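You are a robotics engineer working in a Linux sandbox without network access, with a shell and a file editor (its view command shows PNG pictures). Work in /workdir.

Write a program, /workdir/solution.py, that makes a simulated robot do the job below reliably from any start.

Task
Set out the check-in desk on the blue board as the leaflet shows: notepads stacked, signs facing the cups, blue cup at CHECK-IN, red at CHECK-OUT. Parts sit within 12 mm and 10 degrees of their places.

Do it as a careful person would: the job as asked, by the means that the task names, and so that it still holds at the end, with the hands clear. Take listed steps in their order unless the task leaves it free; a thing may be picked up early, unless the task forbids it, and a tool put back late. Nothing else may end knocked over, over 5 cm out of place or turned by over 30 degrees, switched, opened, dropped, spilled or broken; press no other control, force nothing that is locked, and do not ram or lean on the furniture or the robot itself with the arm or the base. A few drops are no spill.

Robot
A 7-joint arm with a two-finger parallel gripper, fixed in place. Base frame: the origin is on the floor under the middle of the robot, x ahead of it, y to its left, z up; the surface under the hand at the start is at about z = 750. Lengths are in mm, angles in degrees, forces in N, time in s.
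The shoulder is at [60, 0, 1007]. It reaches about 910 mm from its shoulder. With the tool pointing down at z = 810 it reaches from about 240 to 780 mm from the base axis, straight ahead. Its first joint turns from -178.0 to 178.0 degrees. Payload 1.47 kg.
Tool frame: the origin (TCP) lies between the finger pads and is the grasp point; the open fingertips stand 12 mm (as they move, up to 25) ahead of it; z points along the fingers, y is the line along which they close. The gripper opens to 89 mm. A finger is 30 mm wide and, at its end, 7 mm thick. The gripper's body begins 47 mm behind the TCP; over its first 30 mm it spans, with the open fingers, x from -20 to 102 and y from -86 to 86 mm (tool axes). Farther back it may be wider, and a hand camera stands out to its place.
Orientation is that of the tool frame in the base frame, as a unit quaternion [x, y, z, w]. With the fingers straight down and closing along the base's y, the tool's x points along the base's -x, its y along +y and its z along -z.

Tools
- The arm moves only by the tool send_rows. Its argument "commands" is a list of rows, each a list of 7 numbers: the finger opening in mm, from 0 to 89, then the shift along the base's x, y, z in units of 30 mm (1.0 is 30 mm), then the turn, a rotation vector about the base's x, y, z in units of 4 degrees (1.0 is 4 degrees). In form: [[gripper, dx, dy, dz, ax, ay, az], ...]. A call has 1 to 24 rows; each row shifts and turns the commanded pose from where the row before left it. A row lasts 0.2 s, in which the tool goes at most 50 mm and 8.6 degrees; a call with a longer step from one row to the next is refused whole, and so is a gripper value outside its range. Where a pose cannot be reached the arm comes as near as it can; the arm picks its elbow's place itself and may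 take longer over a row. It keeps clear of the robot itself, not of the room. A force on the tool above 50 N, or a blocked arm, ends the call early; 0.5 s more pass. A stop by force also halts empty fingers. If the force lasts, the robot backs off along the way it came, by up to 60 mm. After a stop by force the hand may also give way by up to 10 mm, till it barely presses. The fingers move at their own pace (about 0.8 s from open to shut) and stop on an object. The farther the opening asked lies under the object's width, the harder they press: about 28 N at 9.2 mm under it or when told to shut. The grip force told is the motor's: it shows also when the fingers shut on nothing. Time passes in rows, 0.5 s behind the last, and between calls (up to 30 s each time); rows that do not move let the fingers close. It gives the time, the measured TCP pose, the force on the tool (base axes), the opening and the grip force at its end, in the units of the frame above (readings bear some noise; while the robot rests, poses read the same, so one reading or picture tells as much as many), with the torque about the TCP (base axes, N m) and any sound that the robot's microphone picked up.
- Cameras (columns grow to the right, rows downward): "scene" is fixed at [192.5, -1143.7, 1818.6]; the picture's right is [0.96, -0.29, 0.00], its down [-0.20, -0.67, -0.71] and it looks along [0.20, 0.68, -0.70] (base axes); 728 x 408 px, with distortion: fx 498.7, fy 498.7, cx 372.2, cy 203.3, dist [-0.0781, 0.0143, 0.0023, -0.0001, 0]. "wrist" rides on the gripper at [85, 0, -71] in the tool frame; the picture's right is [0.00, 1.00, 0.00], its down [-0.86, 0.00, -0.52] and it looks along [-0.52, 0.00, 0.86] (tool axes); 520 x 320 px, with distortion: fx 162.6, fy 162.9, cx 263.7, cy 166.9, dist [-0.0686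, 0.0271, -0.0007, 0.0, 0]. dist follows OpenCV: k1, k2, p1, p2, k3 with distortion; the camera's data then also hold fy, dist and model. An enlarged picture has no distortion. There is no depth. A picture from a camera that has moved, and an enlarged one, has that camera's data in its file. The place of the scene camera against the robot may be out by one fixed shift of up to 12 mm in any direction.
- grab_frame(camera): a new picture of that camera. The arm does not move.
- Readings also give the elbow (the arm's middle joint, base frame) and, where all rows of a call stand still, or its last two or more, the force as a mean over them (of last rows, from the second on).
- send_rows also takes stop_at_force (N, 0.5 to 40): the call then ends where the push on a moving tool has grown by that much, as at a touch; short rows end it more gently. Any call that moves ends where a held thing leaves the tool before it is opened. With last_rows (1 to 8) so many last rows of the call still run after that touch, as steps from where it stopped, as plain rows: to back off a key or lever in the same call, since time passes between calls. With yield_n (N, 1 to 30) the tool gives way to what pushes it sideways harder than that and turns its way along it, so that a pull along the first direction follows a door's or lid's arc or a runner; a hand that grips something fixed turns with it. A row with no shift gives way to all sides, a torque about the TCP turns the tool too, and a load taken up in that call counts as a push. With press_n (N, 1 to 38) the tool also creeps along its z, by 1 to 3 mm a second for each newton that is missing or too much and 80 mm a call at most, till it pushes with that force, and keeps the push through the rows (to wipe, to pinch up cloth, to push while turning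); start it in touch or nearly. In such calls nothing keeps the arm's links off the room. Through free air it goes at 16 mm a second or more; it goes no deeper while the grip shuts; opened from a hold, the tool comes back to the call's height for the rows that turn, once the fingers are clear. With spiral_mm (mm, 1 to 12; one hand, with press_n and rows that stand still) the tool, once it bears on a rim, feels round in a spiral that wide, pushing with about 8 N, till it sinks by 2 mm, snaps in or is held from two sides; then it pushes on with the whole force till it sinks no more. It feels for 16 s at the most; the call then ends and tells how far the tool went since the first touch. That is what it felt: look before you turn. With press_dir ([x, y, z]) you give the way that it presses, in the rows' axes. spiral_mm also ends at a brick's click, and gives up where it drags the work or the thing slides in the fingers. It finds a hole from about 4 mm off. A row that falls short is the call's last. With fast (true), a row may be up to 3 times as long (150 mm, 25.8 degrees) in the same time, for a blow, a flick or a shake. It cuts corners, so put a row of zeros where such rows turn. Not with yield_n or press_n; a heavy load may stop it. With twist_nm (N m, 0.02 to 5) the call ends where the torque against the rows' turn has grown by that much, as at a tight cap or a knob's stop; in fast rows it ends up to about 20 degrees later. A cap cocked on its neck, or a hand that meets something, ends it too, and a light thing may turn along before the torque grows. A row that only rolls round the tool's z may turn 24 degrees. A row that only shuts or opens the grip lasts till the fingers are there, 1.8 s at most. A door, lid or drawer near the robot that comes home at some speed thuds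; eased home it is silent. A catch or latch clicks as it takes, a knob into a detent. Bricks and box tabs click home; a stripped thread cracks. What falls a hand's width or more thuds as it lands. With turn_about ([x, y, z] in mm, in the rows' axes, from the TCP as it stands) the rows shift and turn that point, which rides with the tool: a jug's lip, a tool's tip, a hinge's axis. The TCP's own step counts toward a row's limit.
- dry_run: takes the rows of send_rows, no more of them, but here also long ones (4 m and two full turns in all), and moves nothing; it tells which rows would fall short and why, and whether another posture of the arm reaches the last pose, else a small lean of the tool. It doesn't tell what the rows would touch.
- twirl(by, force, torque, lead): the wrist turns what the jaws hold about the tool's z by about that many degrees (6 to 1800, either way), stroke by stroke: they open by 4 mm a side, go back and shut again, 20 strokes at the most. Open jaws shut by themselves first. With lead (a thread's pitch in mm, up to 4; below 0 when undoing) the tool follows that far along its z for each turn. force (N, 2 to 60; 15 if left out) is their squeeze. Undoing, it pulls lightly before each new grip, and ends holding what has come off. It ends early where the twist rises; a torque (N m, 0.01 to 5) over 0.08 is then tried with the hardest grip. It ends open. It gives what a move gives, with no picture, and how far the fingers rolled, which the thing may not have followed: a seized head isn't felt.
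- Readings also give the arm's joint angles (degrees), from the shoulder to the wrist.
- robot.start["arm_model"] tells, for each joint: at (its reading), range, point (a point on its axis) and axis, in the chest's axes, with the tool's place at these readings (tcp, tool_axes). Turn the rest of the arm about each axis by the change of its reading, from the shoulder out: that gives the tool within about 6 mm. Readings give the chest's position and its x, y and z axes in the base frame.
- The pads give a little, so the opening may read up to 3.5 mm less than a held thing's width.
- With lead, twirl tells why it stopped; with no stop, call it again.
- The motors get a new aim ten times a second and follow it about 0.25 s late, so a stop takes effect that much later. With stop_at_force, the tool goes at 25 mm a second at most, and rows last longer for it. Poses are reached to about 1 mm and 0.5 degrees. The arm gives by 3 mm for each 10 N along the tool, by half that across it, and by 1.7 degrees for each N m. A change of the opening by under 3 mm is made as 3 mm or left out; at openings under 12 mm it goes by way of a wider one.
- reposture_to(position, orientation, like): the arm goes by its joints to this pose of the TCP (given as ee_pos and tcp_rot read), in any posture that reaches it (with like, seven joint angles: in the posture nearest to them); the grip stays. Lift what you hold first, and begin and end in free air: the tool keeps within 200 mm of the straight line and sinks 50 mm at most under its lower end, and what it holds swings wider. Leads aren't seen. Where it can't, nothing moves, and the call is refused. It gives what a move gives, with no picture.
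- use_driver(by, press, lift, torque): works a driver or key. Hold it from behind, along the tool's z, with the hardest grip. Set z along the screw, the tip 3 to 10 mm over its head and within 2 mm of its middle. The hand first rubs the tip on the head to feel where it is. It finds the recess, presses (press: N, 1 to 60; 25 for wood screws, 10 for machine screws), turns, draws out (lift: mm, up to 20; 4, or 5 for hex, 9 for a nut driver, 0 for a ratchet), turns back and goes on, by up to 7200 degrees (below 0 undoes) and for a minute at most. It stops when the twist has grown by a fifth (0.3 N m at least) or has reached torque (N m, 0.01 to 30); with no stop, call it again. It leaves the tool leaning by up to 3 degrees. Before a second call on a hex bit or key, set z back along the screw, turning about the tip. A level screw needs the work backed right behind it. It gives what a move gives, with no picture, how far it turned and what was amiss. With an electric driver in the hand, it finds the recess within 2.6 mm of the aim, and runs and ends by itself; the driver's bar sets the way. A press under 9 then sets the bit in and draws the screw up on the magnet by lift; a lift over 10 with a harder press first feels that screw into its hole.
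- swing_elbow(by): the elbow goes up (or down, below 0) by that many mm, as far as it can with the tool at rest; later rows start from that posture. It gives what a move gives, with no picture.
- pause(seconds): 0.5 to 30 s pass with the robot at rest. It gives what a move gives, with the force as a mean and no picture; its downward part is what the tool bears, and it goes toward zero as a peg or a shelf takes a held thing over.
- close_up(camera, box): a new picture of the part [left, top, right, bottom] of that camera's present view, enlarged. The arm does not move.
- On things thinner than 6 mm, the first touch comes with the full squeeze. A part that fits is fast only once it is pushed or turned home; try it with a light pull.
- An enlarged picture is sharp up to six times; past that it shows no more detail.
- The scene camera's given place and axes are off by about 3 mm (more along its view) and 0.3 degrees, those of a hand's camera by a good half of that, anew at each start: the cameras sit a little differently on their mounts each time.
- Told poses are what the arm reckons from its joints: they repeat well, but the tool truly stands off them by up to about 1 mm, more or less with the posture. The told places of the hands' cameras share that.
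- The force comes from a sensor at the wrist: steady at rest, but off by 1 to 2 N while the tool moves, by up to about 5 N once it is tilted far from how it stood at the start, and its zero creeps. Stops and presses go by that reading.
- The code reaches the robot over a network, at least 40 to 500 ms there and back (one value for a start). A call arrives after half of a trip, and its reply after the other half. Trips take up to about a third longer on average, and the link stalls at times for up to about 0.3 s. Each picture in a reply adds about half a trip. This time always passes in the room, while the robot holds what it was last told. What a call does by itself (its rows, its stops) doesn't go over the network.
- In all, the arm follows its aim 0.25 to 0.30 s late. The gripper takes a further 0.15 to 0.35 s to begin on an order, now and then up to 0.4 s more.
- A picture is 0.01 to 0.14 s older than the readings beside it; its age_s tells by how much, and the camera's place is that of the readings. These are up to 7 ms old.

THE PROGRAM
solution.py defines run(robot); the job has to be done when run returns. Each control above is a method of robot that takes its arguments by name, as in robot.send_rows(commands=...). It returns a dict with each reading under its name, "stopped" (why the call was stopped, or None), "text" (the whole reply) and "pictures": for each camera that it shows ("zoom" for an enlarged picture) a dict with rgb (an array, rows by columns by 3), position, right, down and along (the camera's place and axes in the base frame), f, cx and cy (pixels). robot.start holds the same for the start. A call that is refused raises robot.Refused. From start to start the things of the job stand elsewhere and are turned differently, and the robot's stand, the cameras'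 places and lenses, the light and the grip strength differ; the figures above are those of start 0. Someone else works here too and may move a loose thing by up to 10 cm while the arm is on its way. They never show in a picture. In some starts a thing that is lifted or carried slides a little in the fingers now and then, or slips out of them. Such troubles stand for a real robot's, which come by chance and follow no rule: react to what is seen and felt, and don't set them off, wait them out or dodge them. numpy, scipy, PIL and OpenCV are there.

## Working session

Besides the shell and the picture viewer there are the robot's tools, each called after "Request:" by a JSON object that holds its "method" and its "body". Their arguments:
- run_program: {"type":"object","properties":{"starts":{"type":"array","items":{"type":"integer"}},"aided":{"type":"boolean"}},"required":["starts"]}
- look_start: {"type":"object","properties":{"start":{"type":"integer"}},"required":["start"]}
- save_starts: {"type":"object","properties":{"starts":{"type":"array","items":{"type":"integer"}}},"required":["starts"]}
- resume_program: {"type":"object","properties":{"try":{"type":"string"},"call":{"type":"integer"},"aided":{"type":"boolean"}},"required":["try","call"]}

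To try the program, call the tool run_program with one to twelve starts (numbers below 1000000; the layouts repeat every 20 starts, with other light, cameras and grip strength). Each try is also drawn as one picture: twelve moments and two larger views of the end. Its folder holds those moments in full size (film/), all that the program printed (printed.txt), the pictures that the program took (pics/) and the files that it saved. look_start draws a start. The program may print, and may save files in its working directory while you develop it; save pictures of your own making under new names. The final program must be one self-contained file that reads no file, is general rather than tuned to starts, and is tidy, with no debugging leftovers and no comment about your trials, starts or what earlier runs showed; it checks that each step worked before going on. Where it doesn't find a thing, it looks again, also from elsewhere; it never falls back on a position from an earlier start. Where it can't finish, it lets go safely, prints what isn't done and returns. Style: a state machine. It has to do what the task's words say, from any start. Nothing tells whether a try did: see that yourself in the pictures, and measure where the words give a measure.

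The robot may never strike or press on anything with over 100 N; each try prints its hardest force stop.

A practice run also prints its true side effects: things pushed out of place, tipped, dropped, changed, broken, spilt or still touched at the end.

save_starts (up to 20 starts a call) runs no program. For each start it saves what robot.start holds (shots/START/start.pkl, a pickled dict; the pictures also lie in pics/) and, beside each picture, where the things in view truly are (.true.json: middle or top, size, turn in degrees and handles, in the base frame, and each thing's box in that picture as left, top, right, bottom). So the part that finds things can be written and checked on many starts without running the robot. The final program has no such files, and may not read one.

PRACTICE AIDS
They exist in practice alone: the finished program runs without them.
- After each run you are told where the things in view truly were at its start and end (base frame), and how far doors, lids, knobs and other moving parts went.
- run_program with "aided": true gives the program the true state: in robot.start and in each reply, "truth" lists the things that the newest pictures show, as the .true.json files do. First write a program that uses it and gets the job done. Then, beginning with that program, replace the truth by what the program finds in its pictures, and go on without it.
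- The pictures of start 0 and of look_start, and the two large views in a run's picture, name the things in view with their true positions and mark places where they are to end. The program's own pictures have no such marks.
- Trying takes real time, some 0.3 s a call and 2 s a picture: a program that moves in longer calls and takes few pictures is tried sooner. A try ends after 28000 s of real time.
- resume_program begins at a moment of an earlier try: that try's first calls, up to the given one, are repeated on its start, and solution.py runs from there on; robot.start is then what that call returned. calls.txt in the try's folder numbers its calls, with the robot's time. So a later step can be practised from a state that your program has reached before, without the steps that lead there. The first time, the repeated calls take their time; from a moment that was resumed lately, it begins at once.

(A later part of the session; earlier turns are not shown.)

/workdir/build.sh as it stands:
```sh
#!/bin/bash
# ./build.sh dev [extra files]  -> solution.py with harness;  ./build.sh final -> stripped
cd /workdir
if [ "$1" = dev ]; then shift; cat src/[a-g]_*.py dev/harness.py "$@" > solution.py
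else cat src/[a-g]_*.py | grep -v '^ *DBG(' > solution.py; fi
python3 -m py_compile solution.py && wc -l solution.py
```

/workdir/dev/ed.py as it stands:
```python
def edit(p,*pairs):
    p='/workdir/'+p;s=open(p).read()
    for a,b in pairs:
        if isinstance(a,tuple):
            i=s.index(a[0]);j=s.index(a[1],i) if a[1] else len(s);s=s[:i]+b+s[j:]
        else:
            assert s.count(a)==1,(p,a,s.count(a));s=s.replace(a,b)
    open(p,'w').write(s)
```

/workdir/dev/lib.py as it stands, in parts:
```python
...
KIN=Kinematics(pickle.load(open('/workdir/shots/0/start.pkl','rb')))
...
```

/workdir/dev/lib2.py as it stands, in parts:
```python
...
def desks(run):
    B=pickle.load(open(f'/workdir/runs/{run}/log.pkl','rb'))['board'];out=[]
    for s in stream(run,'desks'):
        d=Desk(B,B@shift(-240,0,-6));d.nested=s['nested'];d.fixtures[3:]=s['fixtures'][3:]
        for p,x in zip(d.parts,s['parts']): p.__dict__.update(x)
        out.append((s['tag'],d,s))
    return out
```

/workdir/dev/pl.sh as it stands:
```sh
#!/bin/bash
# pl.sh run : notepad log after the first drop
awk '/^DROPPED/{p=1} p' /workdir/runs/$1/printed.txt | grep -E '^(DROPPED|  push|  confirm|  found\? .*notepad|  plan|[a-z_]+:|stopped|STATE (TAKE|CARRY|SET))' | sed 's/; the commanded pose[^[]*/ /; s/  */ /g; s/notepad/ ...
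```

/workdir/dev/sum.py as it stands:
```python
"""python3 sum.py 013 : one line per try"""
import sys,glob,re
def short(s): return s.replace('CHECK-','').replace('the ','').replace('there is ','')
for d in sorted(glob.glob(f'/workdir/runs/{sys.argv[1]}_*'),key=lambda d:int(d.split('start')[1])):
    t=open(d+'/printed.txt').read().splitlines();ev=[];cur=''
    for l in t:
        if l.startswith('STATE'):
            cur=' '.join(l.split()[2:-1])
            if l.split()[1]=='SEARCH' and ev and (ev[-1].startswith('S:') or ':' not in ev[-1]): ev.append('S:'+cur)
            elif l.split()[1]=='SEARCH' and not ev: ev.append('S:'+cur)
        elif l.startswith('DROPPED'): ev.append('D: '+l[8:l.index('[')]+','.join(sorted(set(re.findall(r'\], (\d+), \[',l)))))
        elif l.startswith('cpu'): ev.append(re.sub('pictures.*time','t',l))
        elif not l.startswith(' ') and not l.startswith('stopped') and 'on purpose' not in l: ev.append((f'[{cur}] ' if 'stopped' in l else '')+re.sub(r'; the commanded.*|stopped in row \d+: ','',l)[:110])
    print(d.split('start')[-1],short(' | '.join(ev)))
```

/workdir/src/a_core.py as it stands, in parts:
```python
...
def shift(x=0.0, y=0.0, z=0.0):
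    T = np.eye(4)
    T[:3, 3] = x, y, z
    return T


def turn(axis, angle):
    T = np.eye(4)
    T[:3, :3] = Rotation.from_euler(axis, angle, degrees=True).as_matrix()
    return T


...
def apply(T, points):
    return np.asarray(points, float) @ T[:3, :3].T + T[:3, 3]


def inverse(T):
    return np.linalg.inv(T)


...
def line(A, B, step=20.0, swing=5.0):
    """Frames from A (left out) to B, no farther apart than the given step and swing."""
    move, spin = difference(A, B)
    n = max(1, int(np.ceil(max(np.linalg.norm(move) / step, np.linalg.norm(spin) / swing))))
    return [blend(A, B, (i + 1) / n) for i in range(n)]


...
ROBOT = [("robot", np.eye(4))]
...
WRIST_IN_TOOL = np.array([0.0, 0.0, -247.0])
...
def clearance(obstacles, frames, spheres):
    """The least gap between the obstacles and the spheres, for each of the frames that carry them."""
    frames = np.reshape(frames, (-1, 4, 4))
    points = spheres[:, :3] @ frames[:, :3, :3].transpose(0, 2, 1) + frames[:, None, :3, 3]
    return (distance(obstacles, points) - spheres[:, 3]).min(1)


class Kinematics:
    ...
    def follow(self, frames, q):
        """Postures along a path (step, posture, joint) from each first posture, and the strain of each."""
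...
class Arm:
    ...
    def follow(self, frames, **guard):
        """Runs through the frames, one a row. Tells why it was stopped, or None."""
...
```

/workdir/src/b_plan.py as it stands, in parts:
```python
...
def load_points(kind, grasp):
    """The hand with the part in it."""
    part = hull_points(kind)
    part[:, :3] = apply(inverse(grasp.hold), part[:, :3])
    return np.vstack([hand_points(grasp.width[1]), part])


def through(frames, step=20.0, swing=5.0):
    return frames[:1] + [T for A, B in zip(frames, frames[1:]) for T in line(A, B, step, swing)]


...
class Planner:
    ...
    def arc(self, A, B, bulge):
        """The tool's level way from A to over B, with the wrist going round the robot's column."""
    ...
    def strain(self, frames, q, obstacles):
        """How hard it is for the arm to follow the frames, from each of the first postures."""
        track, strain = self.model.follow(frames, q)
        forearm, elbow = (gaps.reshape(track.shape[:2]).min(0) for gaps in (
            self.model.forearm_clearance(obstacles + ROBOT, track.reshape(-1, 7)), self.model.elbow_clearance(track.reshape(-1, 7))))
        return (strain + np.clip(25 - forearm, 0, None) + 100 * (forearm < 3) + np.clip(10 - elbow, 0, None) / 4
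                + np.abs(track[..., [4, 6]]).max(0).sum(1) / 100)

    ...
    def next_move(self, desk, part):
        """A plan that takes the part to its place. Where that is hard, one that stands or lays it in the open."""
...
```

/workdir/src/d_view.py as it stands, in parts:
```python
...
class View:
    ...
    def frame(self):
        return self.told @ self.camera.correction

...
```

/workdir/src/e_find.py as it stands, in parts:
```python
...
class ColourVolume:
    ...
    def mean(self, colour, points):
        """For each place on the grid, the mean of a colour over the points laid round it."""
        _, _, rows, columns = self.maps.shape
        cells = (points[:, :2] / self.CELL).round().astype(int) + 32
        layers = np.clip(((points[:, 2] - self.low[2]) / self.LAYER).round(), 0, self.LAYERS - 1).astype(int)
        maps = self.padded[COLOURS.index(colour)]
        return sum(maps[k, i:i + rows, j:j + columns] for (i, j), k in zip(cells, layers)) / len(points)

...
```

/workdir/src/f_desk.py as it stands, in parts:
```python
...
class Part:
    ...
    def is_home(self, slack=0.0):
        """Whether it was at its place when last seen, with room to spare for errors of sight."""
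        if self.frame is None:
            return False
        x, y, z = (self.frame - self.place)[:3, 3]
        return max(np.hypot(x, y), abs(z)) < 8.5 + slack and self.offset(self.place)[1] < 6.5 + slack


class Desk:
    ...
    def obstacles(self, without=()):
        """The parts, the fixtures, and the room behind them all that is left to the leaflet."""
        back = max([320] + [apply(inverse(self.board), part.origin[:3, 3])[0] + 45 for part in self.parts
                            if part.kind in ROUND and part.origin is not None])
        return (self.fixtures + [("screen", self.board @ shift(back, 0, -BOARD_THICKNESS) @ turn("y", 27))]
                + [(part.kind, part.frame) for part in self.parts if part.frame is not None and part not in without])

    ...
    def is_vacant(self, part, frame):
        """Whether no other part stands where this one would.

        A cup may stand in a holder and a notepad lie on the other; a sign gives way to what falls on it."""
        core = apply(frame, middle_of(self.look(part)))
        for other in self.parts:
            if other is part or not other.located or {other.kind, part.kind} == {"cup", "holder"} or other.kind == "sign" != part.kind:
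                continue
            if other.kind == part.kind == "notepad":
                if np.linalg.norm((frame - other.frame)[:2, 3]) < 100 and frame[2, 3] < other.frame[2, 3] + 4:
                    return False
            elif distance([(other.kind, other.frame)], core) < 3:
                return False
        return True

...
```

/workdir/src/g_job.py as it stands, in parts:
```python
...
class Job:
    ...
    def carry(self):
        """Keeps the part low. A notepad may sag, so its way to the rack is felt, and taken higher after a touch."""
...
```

Request:
{"method": "run_program", "body": {"starts": [159,161,163,164,166,167,168,169], "aided": true}}

```text
start 159: the program ran to its end; ended at 648 s after 397 calls; force stops 0; side effects: none; picture: runs/033_start159/film.png
truly, at the start (base frame, mm): mesh pen pot middle [527.0, -370.0, 800.0], turned -90.0 degrees; whiteboard eraser middle [527.0, 373.0, 769.0], turned 11.0 degrees; yellow notepad middle [331.0, 400.0, 792.0], turned -90.0 degrees; yellow notepad middle [362.0, -441.0, 792.0], turned -85.0 degrees; hand gel middle [741.0, -179.0, 802.0], turned -115.0 degrees; check-in sign middle [702.0, -336.0, 770.0], turned 175.0 degrees; check-out sign middle [736.0, 342.0, 770.0], turned 2.0 degrees; cup holder middle [728.0, 71.0, 765.0], turned -98.0 degrees; blue paper cup middle [732.0, 219.0, 790.0], turned -104.0 degrees; cup holder middle [707.0, -60.0, 765.0], turned -61.0 degrees; red paper cup middle [732.0, 219.0, 798.0], turned -104.0 degrees; left notepad cover middle [331.0, 399.0, 795.0], turned to -0.0 degrees (shut 0.0, open 182.0); notepad rest middle [331.0, 400.0, 770.0], turned -90.0 degrees; check-out sign face middle [737.0, 324.0, 793.0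], turned to -0.9 degrees (shut -55.0, open 60.0); desk board middle [445.0, 0.0, 773.0], turned -90.0 degrees; sign rest middle [736.0, 342.0, 760.0], turned -179.0 degrees
truly, at the end (base frame, mm): mesh pen pot middle [560.0, 198.0, 806.0], turned -36.0 degrees; whiteboard eraser middle [561.0, -200.0, 775.0], turned 0.0 degrees; yellow notepad middle [542.0, -1.0, 782.0], turned -90.0 degrees; yellow notepad middle [543.0, -3.0, 788.0], turned -90.0 degrees; hand gel middle [741.0, -179.0, 802.0], turned -115.0 degrees; check-in sign middle [702.0, -336.0, 770.0], turned 175.0 degrees; cup holder middle [728.0, 71.0, 765.0], turned -98.0 degrees; blue paper cup middle [732.0, 219.0, 790.0], turned -104.0 degrees; cup holder middle [707.0, -60.0, 765.0], turned -61.0 degrees; red paper cup middle [732.0, 219.0, 798.0], turned -104.0 degrees; right notepad cover middle [543.0, -4.0, 791.0], turned to -0.0 degrees (shut 0.0, open 182.0); desk board middle [445.0, 0.0, 773.0], turned -90.0 degrees; left notepad cover middle [542.0, -2.0, 785.0], turned to -0.0 degrees (shut 0.0, open 182.0)
truly, parts that move: left notepad cover turns from 0 (shut) to 182 (open) degrees: -0 at the start, -0 to -0 on the way, -0 at the end; check-out sign face turns from -55 (shut) to 60 (open) degrees: -0.9 at the start, -0.9 to -0.9 on the way, -0.9 at the end; right notepad cover turns from 0 (shut) to 182 (open) degrees: -0 at the start, -0 to -0 on the way, -0 at the end; check-in sign face turns from -55 (shut) to 60 (open) degrees: -0.9 at the start, -0.9 to -0.9 on the way, -0.9 at the end

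start 161: the program ran to its end; ended at 634 s after 362 calls; force stops 0; side effects: none; picture: runs/033_start161/film.png
truly, at the start (base frame, mm): mesh pen pot middle [538.0, -431.0, 800.0], turned -98.0 degrees; whiteboard eraser middle [530.0, 308.0, 769.0], turned -10.0 degrees; yellow notepad middle [330.0, 396.0, 792.0], turned -87.0 degrees; yellow notepad middle [335.0, -475.0, 792.0], turned -108.0 degrees; hand gel middle [691.0, -204.0, 802.0], turned -81.0 degrees; check-in sign middle [724.0, -413.0, 770.0], turned 178.0 degrees; check-out sign middle [725.0, 311.0, 770.0], turned 6.0 degrees; cup holder middle [721.0, 44.0, 765.0], turned -74.0 degrees; blue paper cup middle [723.0, 179.0, 790.0], turned -71.0 degrees; cup holder middle [714.0, -127.0, 765.0], turned -87.0 degrees; red paper cup middle [723.0, 179.0, 798.0], turned -71.0 degrees; left notepad cover middle [330.0, 395.0, 795.0], turned to -0.0 degrees (shut 0.0, open 182.0)
truly, at the end (base frame, mm): mesh pen pot middle [563.0, 147.0, 806.0], turned -44.0 degrees; whiteboard eraser middle [561.0, -251.0, 775.0], turned 0.0 degrees; yellow notepad middle [517.0, 292.0, 756.0], turned -56.0 degrees; yellow notepad middle [335.0, -475.0, 792.0], turned -108.0 degrees; hand gel middle [691.0, -204.0, 802.0], turned -81.0 degrees; check-in sign middle [724.0, -413.0, 770.0], turned 178.0 degrees; check-out sign middle [871.0, 351.0, 762.0], turned 19.0 degrees; cup holder middle [721.0, 44.0, 765.0], turned -74.0 degrees; blue paper cup middle [723.0, 179.0, 790.0], turned -71.0 degrees; cup holder middle [714.0, -127.0, 765.0], turned -87.0 degrees; red paper cup middle [723.0, 179.0, 798.0], turned -71.0 degrees; left notepad cover middle [517.0, 291.0,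 759.0], turned to -0.0 degrees (shut 0.0, open 182.0); notepad rest middle [327.0, 399.0, 770.0], turned -87.0 degrees; sign rest middle [725.0, 311.0, 760.0], turned -175.0 degrees; desk board middle [445.0, -50.0, 773.0], turned -90.0 degrees
truly, parts that move: left notepad cover turns from 0 (shut) to 182 (open) degrees: -0 at the start, -0 to -0 on the way, -0 at the end; right notepad cover turns from 0 (shut) to 182 (open) degrees: -0 at the start, -0 to -0 on the way, -0 at the end; check-in sign face turns from -55 (shut) to 60 (open) degrees: -0.9 at the start, -0.9 to -0.9 on the way, -0.9 at the end; check-out sign face turns from -55 (shut) to 60 (open) degrees: -0.9 at the start, -0.9 to -0.9 on the way, -0.9 at the end

start 163: the program ran to its end; ended at 773 s after 437 calls; force stops 0; side effects: none; picture: runs/033_start163/film.png
truly, at the start (base frame, mm): mesh pen pot middle [509.0, -385.0, 800.0], turned -88.0 degrees; whiteboard eraser middle [521.0, 324.0, 769.0], turned -7.0 degrees; yellow notepad middle [336.0, 363.0, 792.0], turned -85.0 degrees; yellow notepad middle [324.0, -467.0, 792.0], turned -97.0 degrees; hand gel middle [727.0, -230.0, 802.0], turned -75.0 degrees; check-in sign middle [696.0, -404.0, 770.0], turned 162.0 degrees; check-out sign middle [733.0, 300.0, 770.0], turned -5.0 degrees; cup holder middle [699.0, 29.0, 765.0], turned -83.0 degrees; blue paper cup middle [712.0, 171.0, 790.0], turned -68.0 degrees; cup holder middle [710.0, -125.0, 765.0], turned -103.0 degrees; red paper cup middle [712.0, 171.0, 798.0], turned -68.0 degrees; desk board middle [445.0, -50.0, 773.0], turned -90.0 degrees; check-in sign face middle [702.0, -387.0, 793.0], turned to -0.9 degrees (shut -55.0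, open 60.0)
truly, at the end (base frame, mm): mesh pen pot middle [559.0, 149.0, 806.0], turned -30.0 degrees; whiteboard eraser middle [559.0, -251.0, 775.0], turned 0.0 degrees; yellow notepad middle [543.0, -51.0, 788.0], turned -90.0 degrees; yellow notepad middle [543.0, -48.0, 782.0], turned -90.0 degrees; hand gel middle [727.0, -230.0, 802.0], turned -75.0 degrees; check-in sign middle [696.0, -404.0, 770.0], turned 162.0 degrees; check-out sign middle [733.0, 300.0, 770.0], turned -5.0 degrees; cup holder middle [699.0, 29.0, 765.0], turned -83.0 degrees; blue paper cup middle [712.0, 171.0, 790.0], turned -68.0 degrees; cup holder middle [710.0, -125.0, 765.0], turned -103.0 degrees; red paper cup middle [712.0, 171.0, 798.0], turned -68.0 degrees; left notepad cover middle [543.0, -51.0, 791.0], turned to -0.0 degrees (shut 0.0, open 182.0); desk board middle [445.0, -50.0, 773.0], turned -90.0 degrees; right notepad cover middle [543.0, -49.0, 785.0], turned to -0.0 degrees (shut 0.0, open 182.0)
truly, parts that move: check-in sign face turns from -55 (shut) to 60 (open) degrees: -0.9 at the start, -0.9 to -0.9 on the way, -0.9 at the end; left notepad cover turns from 0 (shut) to 182 (open) degrees: -0 at the start, -0 to -0 on the way, -0 at the end; right notepad cover turns from 0 (shut) to 182 (open) degrees: -0 at the start, -0 to 0.2 on the way, -0 at the end; check-out sign face turns from -55 (shut) to 60 (open) degrees: -0.9 at the start, -0.9 to -0.9 on the way, -0.9 at the end

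start 164: the program ran to its end; ended at 708 s after 445 calls; force stops 0; side effects: none; picture: runs/033_start164/film.png
truly, at the start (base frame, mm): mesh pen pot middle [500.0, -442.0, 800.0], turned -91.0 degrees; whiteboard eraser middle [534.0, 281.0, 769.0], turned -9.0 degrees; yellow notepad middle [321.0, 322.0, 792.0], turned -80.0 degrees; yellow notepad middle [334.0, -516.0, 792.0], turned -85.0 degrees; hand gel middle [710.0, -273.0, 802.0], turned -77.0 degrees; check-in sign middle [710.0, -464.0, 770.0], turned -165.0 degrees; check-out sign middle [743.0, 235.0, 770.0], turned -2.0 degrees; cup holder middle [715.0, -4.0, 765.0], turned -126.0 degrees; blue paper cup middle [719.0, 101.0, 790.0], turned -81.0 degrees; cup holder middle [743.0, -175.0, 765.0], turned -99.0 degrees; red paper cup middle [719.0, 101.0, 798.0], turned -81.0 degrees; desk board middle [445.0, -100.0, 773.0], turned -90.0 degrees; left notepad cover middle [321.0, 321.0, 795.0], turned to -0.0 degrees (shut 0.0, open 182.0)
truly, at the end (base frame, mm): mesh pen pot middle [561.0, 100.0, 806.0], turned -35.0 degrees; whiteboard eraser middle [562.0, -300.0, 775.0], turned 0.0 degrees; yellow notepad middle [514.0, 264.0, 755.0], turned -64.0 degrees; yellow notepad middle [542.0, -101.0, 782.0], turned -90.0 degrees; hand gel middle [710.0, -273.0, 802.0], turned -77.0 degrees; check-in sign middle [710.0, -464.0, 770.0], turned -165.0 degrees; check-out sign middle [773.0, 240.0, 770.0], turned -3.0 degrees; cup holder middle [715.0, -4.0, 765.0], turned -126.0 degrees; blue paper cup middle [719.0, 101.0, 790.0], turned -81.0 degrees; cup holder middle [743.0, -175.0, 765.0], turned -99.0 degrees; red paper cup middle [719.0, 101.0, 798.0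], turned -81.0 degrees; left notepad cover middle [515.0, 263.0, 758.0], turned to -0.0 degrees (shut 0.0, open 182.0); notepad rest middle [321.0, 322.0, 770.0], turned -80.0 degrees; check-out sign face middle [772.0, 222.0, 793.0], turned to -1.5 degrees (shut -55.0, open 60.0); sign rest middle [743.0, 235.0, 760.0], turned 177.0 degrees; right notepad cover middle [542.0, -102.0, 785.0], turned to -0.0 degrees (shut 0.0, open 182.0)
truly, parts that move: left notepad cover turns from 0 (shut) to 182 (open) degrees: -0 at the start, -0 to -0 on the way, -0 at the end; right notepad cover turns from 0 (shut) to 182 (open) degrees: -0 at the start, -0 to -0 on the way, -0 at the end; check-out sign face turns from -55 (shut) to 60 (open) degrees: -0.9 at the start, -1.5 to -0.9 on the way, -1.5 at the end; check-in sign face turns from -55 (shut) to 60 (open) degrees: -0.9 at the start, -0.9 to -0.9 on the way, -0.9 at the end

start 166: the program ran to its end; ended at 489 s after 300 calls; force stops 0; side effects: none; picture: runs/033_start166/film.png
truly, at the start (base frame, mm): mesh pen pot middle [536.0, -436.0, 800.0], turned -93.0 degrees; whiteboard eraser middle [517.0, 251.0, 769.0], turned 26.0 degrees; yellow notepad middle [325.0, 293.0, 792.0], turned -90.0 degrees; yellow notepad middle [326.0, -509.0, 792.0], turned -80.0 degrees; hand gel middle [703.0, -293.0, 802.0], turned -95.0 degrees; check-in sign middle [732.0, -449.0, 770.0], turned 172.0 degrees; check-out sign middle [727.0, 244.0, 770.0], turned 1.0 degrees; cup holder middle [715.0, -7.0, 765.0], turned -55.0 degrees; blue paper cup middle [705.0, 112.0, 790.0], turned -90.0 degrees; cup holder middle [731.0, -145.0, 765.0], turned -88.0 degrees; red paper cup middle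 [705.0, 112.0, 798.0], turned -90.0 degrees; desk board middle [445.0, -100.0, 773.0], turned -90.0 degrees; right notepad cover middle [326.0, -510.0, 795.0], turned to -0.0 degrees (shut 0.0, open 182.0)
truly, at the end (base frame, mm): mesh pen pot middle [562.0, 98.0, 806.0], turned -40.0 degrees; whiteboard eraser middle [561.0, -301.0, 775.0], turned -1.0 degrees; yellow notepad middle [542.0, -103.0, 788.0], turned -90.0 degrees; yellow notepad middle [542.0, -103.0, 782.0], turned -90.0 degrees; hand gel middle [703.0, -293.0, 802.0], turned -95.0 degrees; check-in sign middle [732.0, -449.0, 770.0], turned 172.0 degrees; check-out sign middle [727.0, 244.0, 770.0], turned 1.0 degrees; cup holder middle [715.0, -7.0, 765.0], turned -55.0 degrees; blue paper cup middle [705.0, 112.0, 790.0], turned -90.0 degrees; cup holder middle [731.0, -145.0, 765.0], turned -88.0 degrees; red paper cup middle [705.0, 112.0, 798.0], turned -90.0 degrees; left notepad cover middle [542.0, -103.0, 791.0], turned to -0.0 degrees (shut 0.0, open 182.0); desk board middle [445.0, -100.0, 773.0], turned -90.0 degrees; right notepad cover middle [542.0, -104.0, 785.0], turned to -0.0 degrees (shut 0.0, open 182.0)
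truly, parts that move: right notepad cover turns from 0 (shut) to 182 (open) degrees: -0 at the start, -0 to -0 on the way, -0 at the end; left notepad cover turns from 0 (shut) to 182 (open) degrees: -0 at the start, -0 to -0 on the way, -0 at the end; check-out sign face turns from -55 (shut) to 60 (open) degrees: -0.9 at the start, -0.9 to -0.9 on the way, -0.9 at the end; check-in sign face turns from -55 (shut) to 60 (open) degrees: -0.9 at the start, -0.9 to -0.9 on the way, -0.9 at the end

start 167: the program ran to its end; ended at 1019 s after 519 calls; force stops 0; side effects: none; picture: runs/033_start167/film.png
truly, at the start (base frame, mm): mesh pen pot middle [525.0, -460.0, 800.0], turned -90.0 degrees; whiteboard eraser middle [522.0, 280.0, 769.0], turned -9.0 degrees; yellow notepad middle [338.0, 297.0, 792.0], turned -90.0 degrees; yellow notepad middle [337.0, -525.0, 792.0], turned -113.0 degrees; hand gel middle [740.0, -256.0, 802.0], turned -109.0 degrees; check-in sign middle [703.0, -451.0, 770.0], turned -169.0 degrees; check-out sign middle [731.0, 262.0, 770.0], turned 5.0 degrees; cup holder middle [737.0, -34.0, 765.0], turned -89.0 degrees; blue paper cup middle [727.0, 90.0, 790.0], turned -88.0 degrees; cup holder middle [716.0, -154.0, 765.0], turned -92.0 degrees; red paper cup middle [727.0, 90.0, 798.0], turned -88.0 degrees; desk board middle [445.0, -100.0, 773.0], turned -90.0 degrees; left notepad cover middle [338.0, 296.0, 795.0], turned to -0.0 degrees (shut 0.0, open 182.0); notepad rest middle [338.0, 297.0, 770.0], turned -90.0 degrees; check-out sign face middle [733.0, 244.0, 793.0], turned to -0.9 degrees (shut -55.0, open 60.0); sign rest middle [731.0, 262.0, 760.0], turned -176.0 degrees
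truly, at the end (base frame, mm): mesh pen pot middle [561.0, 99.0, 806.0], turned -38.0 degrees; whiteboard eraser middle [562.0, -298.0, 775.0], turned -2.0 degrees; yellow notepad middle [518.0, 269.0, 755.0], turned -63.0 degrees; yellow notepad middle [542.0, -101.0, 782.0], turned -90.0 degrees; hand gel middle [740.0, -256.0, 802.0], turned -109.0 degrees; check-in sign middle [703.0, -451.0, 770.0], turned -169.0 degrees; check-out sign middle [739.0, 207.0, 766.0], turned -6.0 degrees; cup holder middle [737.0, -34.0, 765.0], turned -89.0 degrees; blue paper cup middle [727.0, 90.0, 790.0], turned -88.0 degrees; cup holder middle [716.0, -154.0, 765.0], turned -92.0 degrees; red paper cup middle [727.0, 90.0, 798.0], turned -88.0 degrees; left notepad cover middle [518.0, 268.0, 758.0], turned to -0.0 degrees (shut 0.0, open 182.0); notepad rest middle [338.0, 297.0, 770.0], turned -90.0 degrees; check-out sign face middle [737.0, 183.0, 783.0], turned to -0.0 degrees (shut -55.0, open 60.0); sign rest middle [731.0, 262.0, 760.0], turned -176.0 degrees; right notepad cover middle [542.0, -102.0, 785.0], turned to -0.0 degrees (shut 0.0, open 182.0)
truly, parts that move: left notepad cover turns from 0 (shut) to 182 (open) degrees: -0 at the start, -0 to -0 on the way, -0 at the end; check-out sign face turns from -55 (shut) to 60 (open) degrees: -0.9 at the start, -54.9 to -0 on the way, -0 at the end; right notepad cover turns from 0 (shut) to 182 (open) degrees: -0 at the start, -0 to -0 on the way, -0 at the end; check-in sign face turns from -55 (shut) to 60 (open) degrees: -0.9 at the start, -0.9 to -0.9 on the way, -0.9 at the end

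start 168: the program ran to its end; ended at 602 s after 385 calls; force stops 0; side effects: none; picture: runs/033_start168/film.png
truly, at the start (base frame, mm): mesh pen pot middle [523.0, -462.0, 800.0], turned -85.0 degrees; whiteboard eraser middle [514.0, 264.0, 769.0], turned 21.0 degrees; yellow notepad middle [329.0, 347.0, 792.0], turned -93.0 degrees; yellow notepad middle [348.0, -519.0, 792.0], turned -82.0 degrees; hand gel middle [742.0, -259.0, 802.0], turned -85.0 degrees; check-in sign middle [697.0, -458.0, 770.0], turned -168.0 degrees; check-out sign middle [737.0, 235.0, 770.0], turned 9.0 degrees; cup holder middle [731.0, -58.0, 765.0], turned -91.0 degrees; blue paper cup middle [724.0, 75.0, 790.0], turned -95.0 degrees; cup holder middle [722.0, -179.0, 765.0], turned -107.0 degrees; red paper cup middle [724.0, 75.0, 798.0], turned -95.0 degrees; desk board middle [445.0, -100.0, 773.0], turned -90.0 degrees
truly, at the end (base frame, mm): mesh pen pot middle [561.0, 101.0, 806.0], turned -27.0 degrees; whiteboard eraser middle [562.0, -300.0, 775.0], turned 0.0 degrees; yellow notepad middle [542.0, -102.0, 782.0], turned -90.0 degrees; yellow notepad middle [542.0, -104.0, 788.0], turned -90.0 degrees; hand gel middle [742.0, -259.0, 802.0], turned -85.0 degrees; check-in sign middle [697.0, -458.0, 770.0], turned -168.0 degrees; cup holder middle [731.0, -58.0, 765.0], turned -91.0 degrees; blue paper cup middle [724.0, 75.0, 790.0], turned -95.0 degrees; cup holder middle [722.0, -179.0, 765.0], turned -107.0 degrees; red paper cup middle [724.0, 75.0, 798.0], turned -95.0 degrees; right notepad cover middle [542.0, -105.0, 791.0], turned to -0.0 degrees (shut 0.0, open 182.0); desk board middle [445.0, -100.0, 773.0],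 turned -90.0 degrees; left notepad cover middle [542.0, -102.0, 785.0], turned to -0.0 degrees (shut 0.0, open 182.0)
truly, parts that move: left notepad cover turns from 0 (shut) to 182 (open) degrees: -0 at the start, -0 to -0 on the way, -0 at the end; right notepad cover turns from 0 (shut) to 182 (open) degrees: -0 at the start, -0 to -0 on the way, -0 at the end; check-out sign face turns from -55 (shut) to 60 (open) degrees: -0.9 at the start, -0.9 to -0.9 on the way, -0.9 at the end; check-in sign face turns from -55 (shut) to 60 (open) degrees: -0.9 at the start, -0.9 to -0.9 on the way, -0.9 at the end

start 169: the program ran to its end; ended at 603 s after 307 calls; force stops 0; side effects: none; picture: runs/033_start169/film.png
truly, at the start (base frame, mm): mesh pen pot middle [535.0, -443.0, 800.0], turned -91.0 degrees; whiteboard eraser middle [531.0, 278.0, 769.0], turned -6.0 degrees; yellow notepad middle [335.0, 323.0, 792.0], turned -82.0 degrees; yellow notepad middle [324.0, -528.0, 792.0], turned -81.0 degrees; hand gel middle [700.0, -295.0, 802.0], turned -107.0 degrees; check-in sign middle [712.0, -463.0, 770.0], turned 161.0 degrees; check-out sign middle [738.0, 222.0, 770.0], turned 1.0 degrees; cup holder middle [713.0, -19.0, 765.0], turned -73.0 degrees; blue paper cup middle [714.0, 111.0, 790.0], turned -96.0 degrees; cup holder middle [717.0, -170.0, 765.0], turned -87.0 degrees; red paper cup middle [714.0, 111.0, 798.0], turned -96.0 degrees; desk board middle [445.0, -100.0, 773.0], turned -90.0 degrees; right notepad cover middle [324.0, -529.0, 795.0], turned to -0.0 degrees (shut 0.0, open 182.0)
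truly, at the end (base frame, mm): mesh pen pot middle [559.0, 99.0, 806.0], turned -34.0 degrees; whiteboard eraser middle [559.0, -300.0, 775.0], turned 0.0 degrees; yellow notepad middle [663.0, 251.0, 774.0], turned -48.0 degrees; yellow notepad middle [542.0, -102.0, 782.0], turned -90.0 degrees; hand gel middle [700.0, -295.0, 802.0], turned -107.0 degrees; check-in sign middle [712.0, -463.0, 770.0], turned 161.0 degrees; check-out sign middle [739.0, 234.0, 779.0], turned 6.0 degrees; cup holder middle [713.0, -19.0, 765.0], turned -73.0 degrees; blue paper cup middle [829.0, 124.0, 778.0], turned -67.0 degrees; cup holder middle [717.0, -170.0, 765.0], turned -87.0 degrees; red paper cup middle [837.0, 128.0, 779.0], turned -67.0 degrees; left notepad cover middle [663.0, 251.0, 777.0], turned to -0.0 degrees (shut 0.0, open 182.0); notepad rest middle [335.0, 323.0, 770.0], turned -82.0 degrees; right notepad cover middle [542.0, -103.0, 785.0], turned to -0.0 degrees (shut 0.0, open 182.0); desk board middle [445.0, -100.0, 773.0], turned -90.0 degrees; check-out sign face middle [740.0, 228.0, 780.0], turned to -55.0 degrees (shut -55.0, open 60.0)
truly, parts that move: right notepad cover turns from 0 (shut) to 182 (open) degrees: -0 at the start, -0 to -0 on the way, -0 at the end; left notepad cover turns from 0 (shut) to 182 (open) degrees: -0 at the start, -0 to -0 on the way, -0 at the end; check-out sign face turns from -55 (shut) to 60 (open) degrees: -0.9 at the start, -55 to -0.9 on the way, -55 at the end; check-in sign face turns from -55 (shut) to 60 (open) degrees: -0.9 at the start, -0.9 to -0.9 on the way, -0.9 at the end
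```

```bash
cd /workdir && python3 dev/sum.py 033 | sed 's/\(| push: no way to push [a-z]* notepad \)\{2,\}/| NOPUSH... /g; s/IN sign, OUT sign.*| cpu/ cpu/'; dev/pl.sh 033_start161 | grep -v 'found? .* 1 ((' | head -20;  dev/pl.sh 033_start169 | grep -v 'found? .* 1 ((' | tail -n +18 | head -20
```

```text
159 [pen pot] take: force on tool changed by as much as was asked | D: lower notepad 0 | D: upper notepad 0 | take: upper notepad has moved | Not in place:  cpu 89 t 647.7 MB 358
161 D: lower notepad 2 | NOPUSH... | Not in place: lower notepad, upper notepad,  cpu 144 t 633.4 MB 358
163 D: lower notepad 0 | D: upper notepad 0 | Not in place:  cpu 75 t 772.5 MB 358
164 D: lower notepad 0 | D: upper notepad 2 | NOPUSH... | Not in place: upper notepad,  cpu 149 t 707.8 MB 356
166 D: lower notepad 0 | D: upper notepad 0 | Not in place:  cpu 74 t 489.1 MB 364
167 take: pen pot has moved | D: lower notepad 11 | D: upper notepad 2 | NOPUSH... | Not in place: upper notepad,  cpu 165 t 1017.8 MB 356
168 D: lower notepad 0 | D: upper notepad 0 | take: upper notepad has moved | Not in place:  cpu 110 t 602.2 MB 376
169 [eraser] carry: held thing left tool | D: lower notepad 0 | D: upper notepad 0,12 | Not in place:  cpu 73 t 601.2 MB 355
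DROPPED lower pad [370.2, 205.7, 939.9] {"('yel', [517.0, 292.0, 756.0], 2, [749.0, 763.0])"}
stopped: let go on purpose [370.2, 205.7, 939.9] [-0.4 0.5 -1.1]
carry: let go on purpose
 found? lower pad 3 (([517.3, 291.8, 750.4]), (34.0), (0.58), 0.93, (4.6), 0, True) ERR [ 0.3 -0.2 1.4 0. ] tilt 2
 plan 0 0 None
push: there is no way to push the lower pad
 plan 0 0 None
push: there is no way to push the lower pad
 plan 0 0 None
push: there is no way to push the lower pad
 plan 0 0 None
push: there is no way to push the lower pad
 plan 0 0 None
push: there is no way to push the lower pad
 plan 0 0 None
push: there is no way to push the lower pad
 plan 0 0 None
push: there is no way to push the lower pad
 plan 0 0 None
push: there is no way to push the lower pad
stopped: stopped in row 16: the force on the tool changed by as much as was asked [438.6, -99.8, 794.3] [-1. -0.1 0.1]
 confirm lower pad [ 541.6 -102. 780.5] 0.73 0.96 1.47 [2.7 0.2] VERIFY ERR [-0.4 0. 0.5 -0.1]
 plan 56 56 (16.3, 7.2, 33, [0.79, -0.62, -0.0], [-82.0, -5.0, 3.0], [98.0, 26.0, -0.0, 128.0, -46.0, 88.0, 54.0], [541.0, -100.0, 786.0])
 confirm upper pad [335.5 320.6 789.9] 0.71 0.97 1.55 [4.1 0.3] APPROACH ERR [ 0.5 -2.4 -0.1 0. ]
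STATE TAKE upper pad 523.4
 confirm upper pad [335.3 320.2 790.7] 0.73 0.95 1.37 [0.9 0.3] TAKE ERR [-0.7 -1.8 0.7 -0.7]
STATE CARRY upper pad 540.9
DROPPED upper pad [423.0, 137.0, 928.8] {"('yel', [542.0, -102.0, 782.0], 0, [780.0, 785.0])", "('yel', [663.0, 251.0, 774.0], 12, [750.0, 797.0])"}
stopped: let go on purpose [423.0, 137.0, 928.8] [0.2 0.4 0.2]
carry: let go on purpose
 found? upper pad 3 (([543.8, -99.5, 784.7]), (-0.2), (0.62), 0.97, (2.6), 0, True) ERR [ 1.8 2.5 4.7 -0.2]
```

View /workdir/runs/033_start161/film.png

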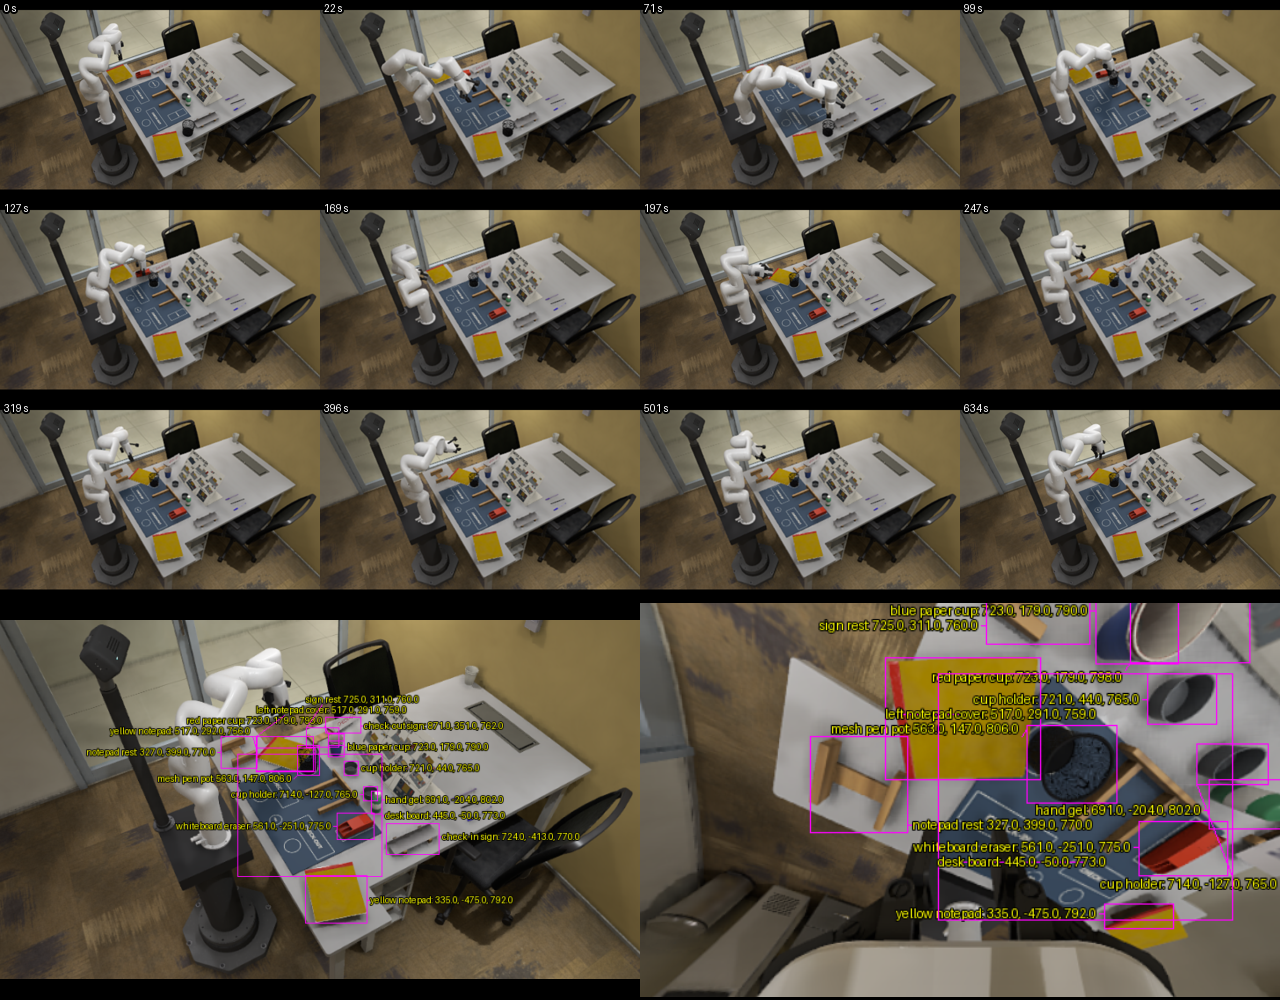

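```bash
cd /workdir && cat > /tmp/e.py <<'EOF'
import sys; sys.path.insert(0,'dev')
from ed import edit
edit('src/f_desk.py',('''                if np.linalg.norm((frame - other.frame)[:2, 3]) < 100 and frame[2, 3] < other.frame[2, 3] + 4:
''','''                apart = np.linalg.norm((frame - other.frame)[:2, 3])
                if apart < 100 and frame[2, 3] < other.frame[2, 3] + 4 or apart < 8 and not part.is_home():
'''),('''        A cup may stand in a holder and a notepad lie on the other; a sign gives way to what falls on it."""''',
'''        A cup may stand in a holder, and a sign gives way to what falls on it. A notepad may lie on the other one,
        but flush with it only if it was put there."""'''))
EOF
python3 /tmp/e.py; ./build.sh dev; cd dev; cat lib.py | head -30; cat > t56.py <<'EOF'
from lib2 import *
import itertools
P=Planner(KIN)
def arc2(A,B,bulge,twist):
    fr=Planner.arc(P,A,B,bulge)
    for i,t in enumerate(np.linspace(0,1,len(fr))):
        w=apply(fr[i],WRIST_IN_TOOL);fr[i]=shift(*w)@turn('z',twist*np.sin(np.pi*t))@shift(*-w)@fr[i]
    return fr
for run in sys.argv[1:]:
    for tag,d,s in desks(run):
        if not tag.startswith('APPROACH') or 'notepad' not in tag: continue
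        p=d.part(tag.split(' ',1)[1])
        if p.taken or p.frame[1,3]<d.board[1,3]: continue
        pl=P.next_move(d,p);g=pl.grasp;obs=d.obstacles([p]);sp=load_points('notepad',g)
        fr=through([p.frame@T for T in g.way_in]+[shift(0,0,15)@p.frame@g.way_in[-1]]);q=KIN.follow(fr,pl.posture[None])[0][-1,0];A=fr[-1];B=pl.goal@g.landing
        res=[]
        for tw,b in itertools.product((0,-15,-30,-45,-60,15,30,45),(0,-70,70,-140,140)):
            P.arc=lambda A,B,bu:arc2(A,B,bu,tw)
            way=P.carry(A,B,sp,obs,b)
            if way is None: continue
            part=(np.array(way)@inverse(g.hold))[:,:3,3];st=P.strain(way+line(way[-1],B),np.array([q]),obs)[0]
            res.append((round(part[:,2].max()-750),round(part[:,2].mean()-750),tw,b,round(st),round(clearance(ROBOT,way,sp).min())))
        del P.arc
        print(run,d.board[1,3].round(),p.frame[:2,3].round(),g.hold[:2,2].round(2),'now',sorted(r for r in res if r[2]==0 and r[4]<30 and r[5]>25)[:1],'best',sorted([r for r in res if r[4]<30 and r[5]>25],key=lambda r:r[1])[:3])
        break
EOF
OMP_NUM_THREADS=1 python3 t56.py 029_start14{0,1,2,3,4,5,7,8} 029_start151 030_start15{2,3}
```

```text
2078 solution.py
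import sys,glob,os,pickle,time,types,numpy as np,cv2
from logs import log,NAMES,tframe
from mont import mont
np.set_printoptions(suppress=True,linewidth=200)
S=types.ModuleType('S');sys.modules['S']=S;S.DBG=print
for f in sorted(glob.glob('/workdir/src/[a-g]_*.py')): exec(compile(open(f).read(),f,'exec'),S.__dict__)
globals().update({k:v for k,v in S.__dict__.items() if not k.startswith('__')})
RUNS=[os.path.basename(d) for d in sorted(glob.glob('/workdir/runs/01[01]_*'))]
KIN=Kinematics(pickle.load(open('/workdir/shots/0/start.pkl','rb')))
def is_scene(e): return e['pic']['rgb'].shape[1]>600
def mkview(e,cams):
    parts=[apply(e['tool'],b) for b in hand_bodies(e['width'])]
    if is_scene(e):
        q=KIN.postures(e['tool'])
        if len(q): parts+=S.arm_bodies(KIN,q[np.abs(q[:,4]).argmin()]) if hasattr(S,'arm_bodies') else []
    return View(e['pic'],cams['scene' if is_scene(e) else 'wrist'],parts)
def true_board(L):
    b=[t for e in L for t in e['truth'] if t['name']=='desk board'][0]['centre'];return flat(b[0],b[1],756,0)
def newcams(): return {k:Camera(np.eye(4),np.full(3,132,np.float32)) for k in('wrist','scene')}
def truecams(d,L):
    C=pickle.load(open('/workdir/dev/truecal.pkl','rb'))[d];cams=newcams();B=true_board(L)
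    for k in cams:
        cams[k].correction=small_move(C[k])
    ring_=apply(B,[[x,y,-6] for x in np.arange(-200,230,10) for y in(-285,285)]+[[x,y,-6] for y in np.arange(-270,270,10) for x in(-215,220)])
    for k in cams:
        vals=[]
        for e in L[:20]:
            if is_scene(e)==(k=='scene'):
                v=mkview(e,cams);vals.append(v.rgb[v.index(ring_)][v.shows(ring_)])
        cams[k].white=np.median(np.vstack(vals),0).astype(np.float32)
  plan 56 56 (16.4, 3.9, 33, [0.88, -0.47, -0.0], [-81.0, -4.0, 3.0], [98.0, 29.0, -1.0, 121.0, -42.0, 90.0, 56.0], [541.0, -99.0, 786.0])
029_start140 -99.0 [319. 319.] [ 0.88 -0.47] now [] best []
  plan 56 56 (13.7, 7.2, 33, [0.79, -0.62, -0.0], [-82.0, -5.0, 3.0], [97.0, 39.0, -1.0, 105.0, -43.0, 97.0, 48.0], [542.0, -51.0, 786.0])
029_start141 -51.0 [330. 396.] [ 0.79 -0.62] now [(142, 123, 0, -70, 5, 77)] best [(78, 72, -30, 140, 5, 29), (78, 75, -15, 140, 5, 57), (78, 75, -30, 70, 4, 61)]
  plan 56 56 (10.9, 3.9, 33, [0.88, -0.47, -0.0], [-81.0, -4.0, 3.0], [98.0, 33.0, -1.0, 114.0, -48.0, 89.0, 52.0], [543.0, -50.0, 780.0])
029_start142 -50.0 [329. 391.] [ 0.88 -0.47] now [(141, 120, 0, -70, 6, 53)] best [(88, 71, -45, 70, 6, 45), (88, 71, -60, 0, 6, 31), (88, 72, -30, 140, 11, 48)]
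  plan 56 56 (13.8, 7.2, 33, [0.79, -0.62, -0.0], [-82.0, -5.0, 3.0], [97.0, 33.0, -1.0, 115.0, -44.0, 93.0, 51.0], [542.0, -48.0, 786.0])
029_start143 -49.0 [333. 364.] [ 0.79 -0.62] now [(150, 106, 0, 140, 25, 70)] best [(82, 73, -30, 140, 6, 26), (78, 75, -15, 140, 6, 55), (78, 76, -30, 70, 4, 63)]
  plan 48 48 (15.6, 3.9, 33, [0.88, -0.47, -0.0], [-81.0, -4.0, 3.0], [102.0, 18.0, 0.0, 138.0, -53.0, 82.0, 58.0], [542.0, -100.0, 786.0])
029_start144 -100.0 [320. 322.] [ 0.88 -0.47] now [] best []
  plan 56 56 (11.4, 6.0, 33, [0.97, 0.26, -0.0], [-81.0, 2.0, 3.0], [108.0, 40.0, 2.0, 138.0, 96.0, -67.0, 95.0], [542.0, -99.0, 786.0])
029_start145 -99.0 [335. 348.] [0.97 0.26] now [(143, 117, 0, 0, 2, 95)] best [(162, 106, 45, -140, 10, 95), (162, 108, 45, -70, 2, 95), (158, 109, 30, -140, 13, 95)]
  plan 56 56 (15.9, 3.9, 33, [0.88, -0.47, -0.0], [-81.0, -4.0, 3.0], [97.0, 22.0, -0.0, 132.0, -47.0, 85.0, 57.0], [541.0, -100.0, 786.0])
029_start147 -100.0 [337. 297.] [ 0.88 -0.47] now [] best []
  plan 56 56 (11.2, 2.5, 33, [0.97, 0.26, -0.0], [-81.0, 2.0, 3.0], [109.0, 41.0, 2.0, 136.0, 99.0, -68.0, 93.0], [542.0, -100.0, 786.0])
029_start148 -100.0 [328. 348.] [0.97 0.26] now [(141, 115, 0, 0, 2, 85)] best [(153, 105, -60, 70, 9, 72), (153, 110, -60, 0, 5, 85), (162, 110, 45, -70, 15, 85)]
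  plan 56 52 (11.5, 7.2, 33, [0.79, -0.62, -0.0], [-82.0, -5.0, 3.0], [95.0, 40.0, -1.0, 103.0, -44.0, 96.0, 47.0], [542.0, 0.0, 786.0])
029_start151 0.0 [350. 401.] [ 0.79 -0.62] now [(150, 104, 0, 140, 5, 80)] best [(78, 75, -15, 140, 2, 53), (86, 75, -60, -70, 2, 58), (78, 76, -30, 70, 2, 60)]
  plan 40 40 (19.6, 6.0, 33, [0.97, -0.26, -0.0], [-81.0, -2.0, 3.0], [110.0, 39.0, -0.0, 142.0, 124.0, -65.0, -96.0], [542.0, -200.0, 780.0])
030_start152 -200.0 [340. 229.] [ 0.97 -0.26] now [(145, 119, 0, -70, 11, 86)] best [(100, 82, -60, 70, 21, 49), (100, 85, -60, 0, 17, 86), (149, 101, -45, 70, 23, 59)]
```

```bash
cd /workdir/dev; sed -i 's/r\[4\]<30 and r\[5\]>25/r[4]<40 and r[5]>min(25,c0-3)/g; s/^        res=\[\]/        res=[];c0=clearance(ROBOT,A,sp)[0]/; s/^P=Planner(KIN)/P=Planner(KIN);S.DBG=lambda *a:0/; s/(0,-15,-30,-45,-60,15,30,45),(0,-70,70,-140,140)/(0,-15,-30,-45,-60,-75),(0,-70,70,140,210)/' t56.py;  OMP_NUM_THREADS=1 python3 t56.py 029_start14{0,4,5,7,8,9,6} 030_start15{2,3,4,5,6,7}
```

```text
029_start140 -99.0 [319. 319.] [ 0.88 -0.47] now [] best []
029_start144 -100.0 [320. 322.] [ 0.88 -0.47] now [] best []
029_start145 -99.0 [335. 348.] [0.97 0.26] now [(143, 117, 0, 0, 2, 95)] best [(155, 107, -75, 70, 7, 59), (159, 110, -60, 70, 7, 68), (159, 110, -75, 0, 4, 95)]
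029_start147 -100.0 [337. 297.] [ 0.88 -0.47] now [] best []
029_start148 -100.0 [328. 348.] [0.97 0.26] now [(141, 115, 0, 0, 2, 85)] best [(138, 99, -75, 70, 8, 54), (153, 105, -60, 70, 9, 72), (150, 105, -75, 0, 5, 85)]
029_start149 -101.0 [333. 322.] [ 0.88 -0.47] now [] best []
030_start152 -200.0 [340. 229.] [ 0.97 -0.26] now [(145, 119, 0, -70, 11, 86)] best [(100, 79, -75, 0, 31, 48), (100, 82, -60, 70, 21, 49), (100, 85, -60, 0, 17, 86)]
030_start154 -1.0 [323. 401.] [ 0.88 -0.47] now [(77, 71, 0, 210, 10, 44)] best [(77, 68, -15, 210, 11, 27), (88, 69, -30, 140, 6, 36), (77, 70, -15, 140, 5, 51)]
030_start155 -51.0 [338. 378.] [ 0.88 -0.47] now [(141, 121, 0, -70, 6, 51)] best [(88, 69, -75, -70, 6, 27), (88, 71, -30, 140, 15, 42), (88, 71, -45, 70, 6, 49)]
030_start156 -100.0 [320. 314.] [ 0.88 -0.47] now [(149, 124, 0, 70, 7, 40)] best [(88, 71, -45, 70, 7, 40), (88, 73, -30, 140, 23, 29), (88, 77, -45, 0, 6, 40)]
```

```bash
cd /workdir/dev; sed 's/^        del P.arc/        del P.arc;print(c0,q.round(),res)/' t56.py > /tmp/t56b.py; cp /tmp/t56b.py t56b.py; OMP_NUM_THREADS=1 python3 t56b.py 029_start14{0,4}; grep -A22 'STATE CARRY upper notepad' ../runs/029_start140/printed.txt | cut -c1-170 | head -12
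```

```text
113.9160582332038 [ 95.  33.  -2. 120. -52.  95.  63.] [(150, 127, 0, 0, 10, 23), (150, 125, 0, -70, 10, 23), (150, 125, 0, 70, 19, 23), (150, 115, 0, 140, 921, 13), (78, 76, 0, 210, 1203, -28), (150, 115, -15, 0, 10, 23), (150, 119, -15, -70, 10, 23), (150, 107, -15, 70, 10, 23), (138, 88, -15, 140, 55, 15), (78, 74, -15, 210, 1541, -26), (150, 103, -30, 0, 10, 23), (150, 111, -30, -70, 10, 23), (134, 89, -30, 70, 10, 23), (86, 76, -30, 140, 166, 17), (86, 72, -30, 210, 1943, -26), (86, 80, -45, 0, 10, 23), (150, 101, -45, -70, 10, 23), (86, 76, -45, 70, 11, 23), (86, 71, -45, 140, 156, -10), (86, 70, -45, 210, 1187, -61), (86, 74, -60, 0, 10, 20), (86, 80, -60, -70, 10, 23), (86, 71, -60, 70, 11, -34), (86, 69, -60, 140, 183, -60), (86, 68, -60, 210, 879, -72), (86, 69, -75, 0, 10, -40), (86, 74, -75, -70, 10, 19), (86, 68, -75, 70, 12, -59), (86, 67, -75, 140, 93, -65), (86, 67, -75, 210, 790, -71)]
029_start140 -99.0 [319. 319.] [ 0.88 -0.47] now [] best []
90.02528567653161 [ 98.  25.  -2. 136. -63.  88.  67.] [(150, 128, 0, 0, 11, 24), (142, 122, 0, -70, 12, 24), (150, 129, 0, 70, 34, 24), (150, 111, 0, 140, 5759, -2), (78, 78, 0, 210, 4048, -46), (150, 120, -15, 0, 10, 24), (150, 123, -15, -70, 10, 24), (150, 109, -15, 70, 157, 24), (78, 77, -15, 140, 381, 0), (78, 74, -15, 210, 3445, -43), (150, 104, -30, 0, 10, 24), (150, 114, -30, -70, 10, 24), (130, 90, -30, 70, 12, 24), (86, 76, -30, 140, 431, 3), (86, 73, -30, 210, 3367, -46), (86, 78, -45, 0, 10, 24), (150, 103, -45, -70, 10, 24), (86, 77, -45, 70, 12, 24), (86, 72, -45, 140, 473, -15), (86, 70, -45, 210, 4299, -63), (86, 76, -60, 0, 10, 24), (86, 78, -60, -70, 10, 24), (86, 71, -60, 70, 13, -5), (86, 70, -60, 140, 487, -53), (86, 68, -60, 210, 1504, -78), (86, 69, -75, 0, 10, -36), (86, 72, -75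, -70, 10, 15), (86, 68, -75, 70, 13, -60), (86, 67, -75, 140, 308, -70), (86, 67, -75, 210, 1181, -91)]
029_start144 -100.0 [320. 322.] [ 0.88 -0.47] now [] best []
STATE CARRY upper notepad 233.0
  at [240.2 321.2 837.2] err [-0.3  0.2 -0.2] [-0.3  0.1  0.1] F [-0.1  0.2 -0.6] w 6.0 q [ 94  38  -4 112 -45 100  60]
  at [381.   99.6 919.8] err [-0.1  0.1 -0.3] [0.2 0.3 0.1] F [-0.1  0.2 -0.4] w 6.0 q [ 77  -3 -16 156 -75  87  57]
  at [ 421.2 -104.2  847.8] err [ 0.1  0.1 -0. ] [-0.1 -0.2  0. ] F [-0.2  0.  -0.3] w 6.0 q [  55    5  -42  170 -128   74   80]
STATE SET_DOWN upper notepad 252.0
  at [ 421.2 -104.2  822.8] err [0.3 0.1 0.4] [ 0.1 -0.3 -0.1] F [-0.5  0.1  1.4] w 6.0 q [  57   17  -40  167 -125   72   90]
  grip 32 -> 32.0 0.2 F [-0.3 -0.1  0.3] [0.09, 0.09, 0.03] [421.4, -103.9, 823.1]
  at [ 424.7 -104.2  801.3] err [-0.   0.2  0.9] [-0.2 -0.2  0.1] F [-0.4 -0.2  0.1] w 32.0 q [  52    6  -47  164 -127   53   59]
  at [ 410.7 -104.2  801.3] err [ 0.5  0.3 -0.9] [-0.2 -0.2  0.1] F [-0.2  0.   0.6] w 32.0 q [  52    4  -47  166 -127   55   60]
  at [ 374.7 -104.2  813.3] err [-0.8  0.5  0.5] [0.3 0.3 0.1] F [0.  0.  0.6] w 32.0 q [  48  -13  -47  176 -128   62   50]
STATE PUSH upper notepad 264.9
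  repo [ 335.7 -177.8  849.5] err [-0.2 -0.4 -0.1] [0.1 0.1 0.1] want [ 26 -18 -31 166 -85  62  27] q [ 24 -18 -30 166 -85  61  27] None
```

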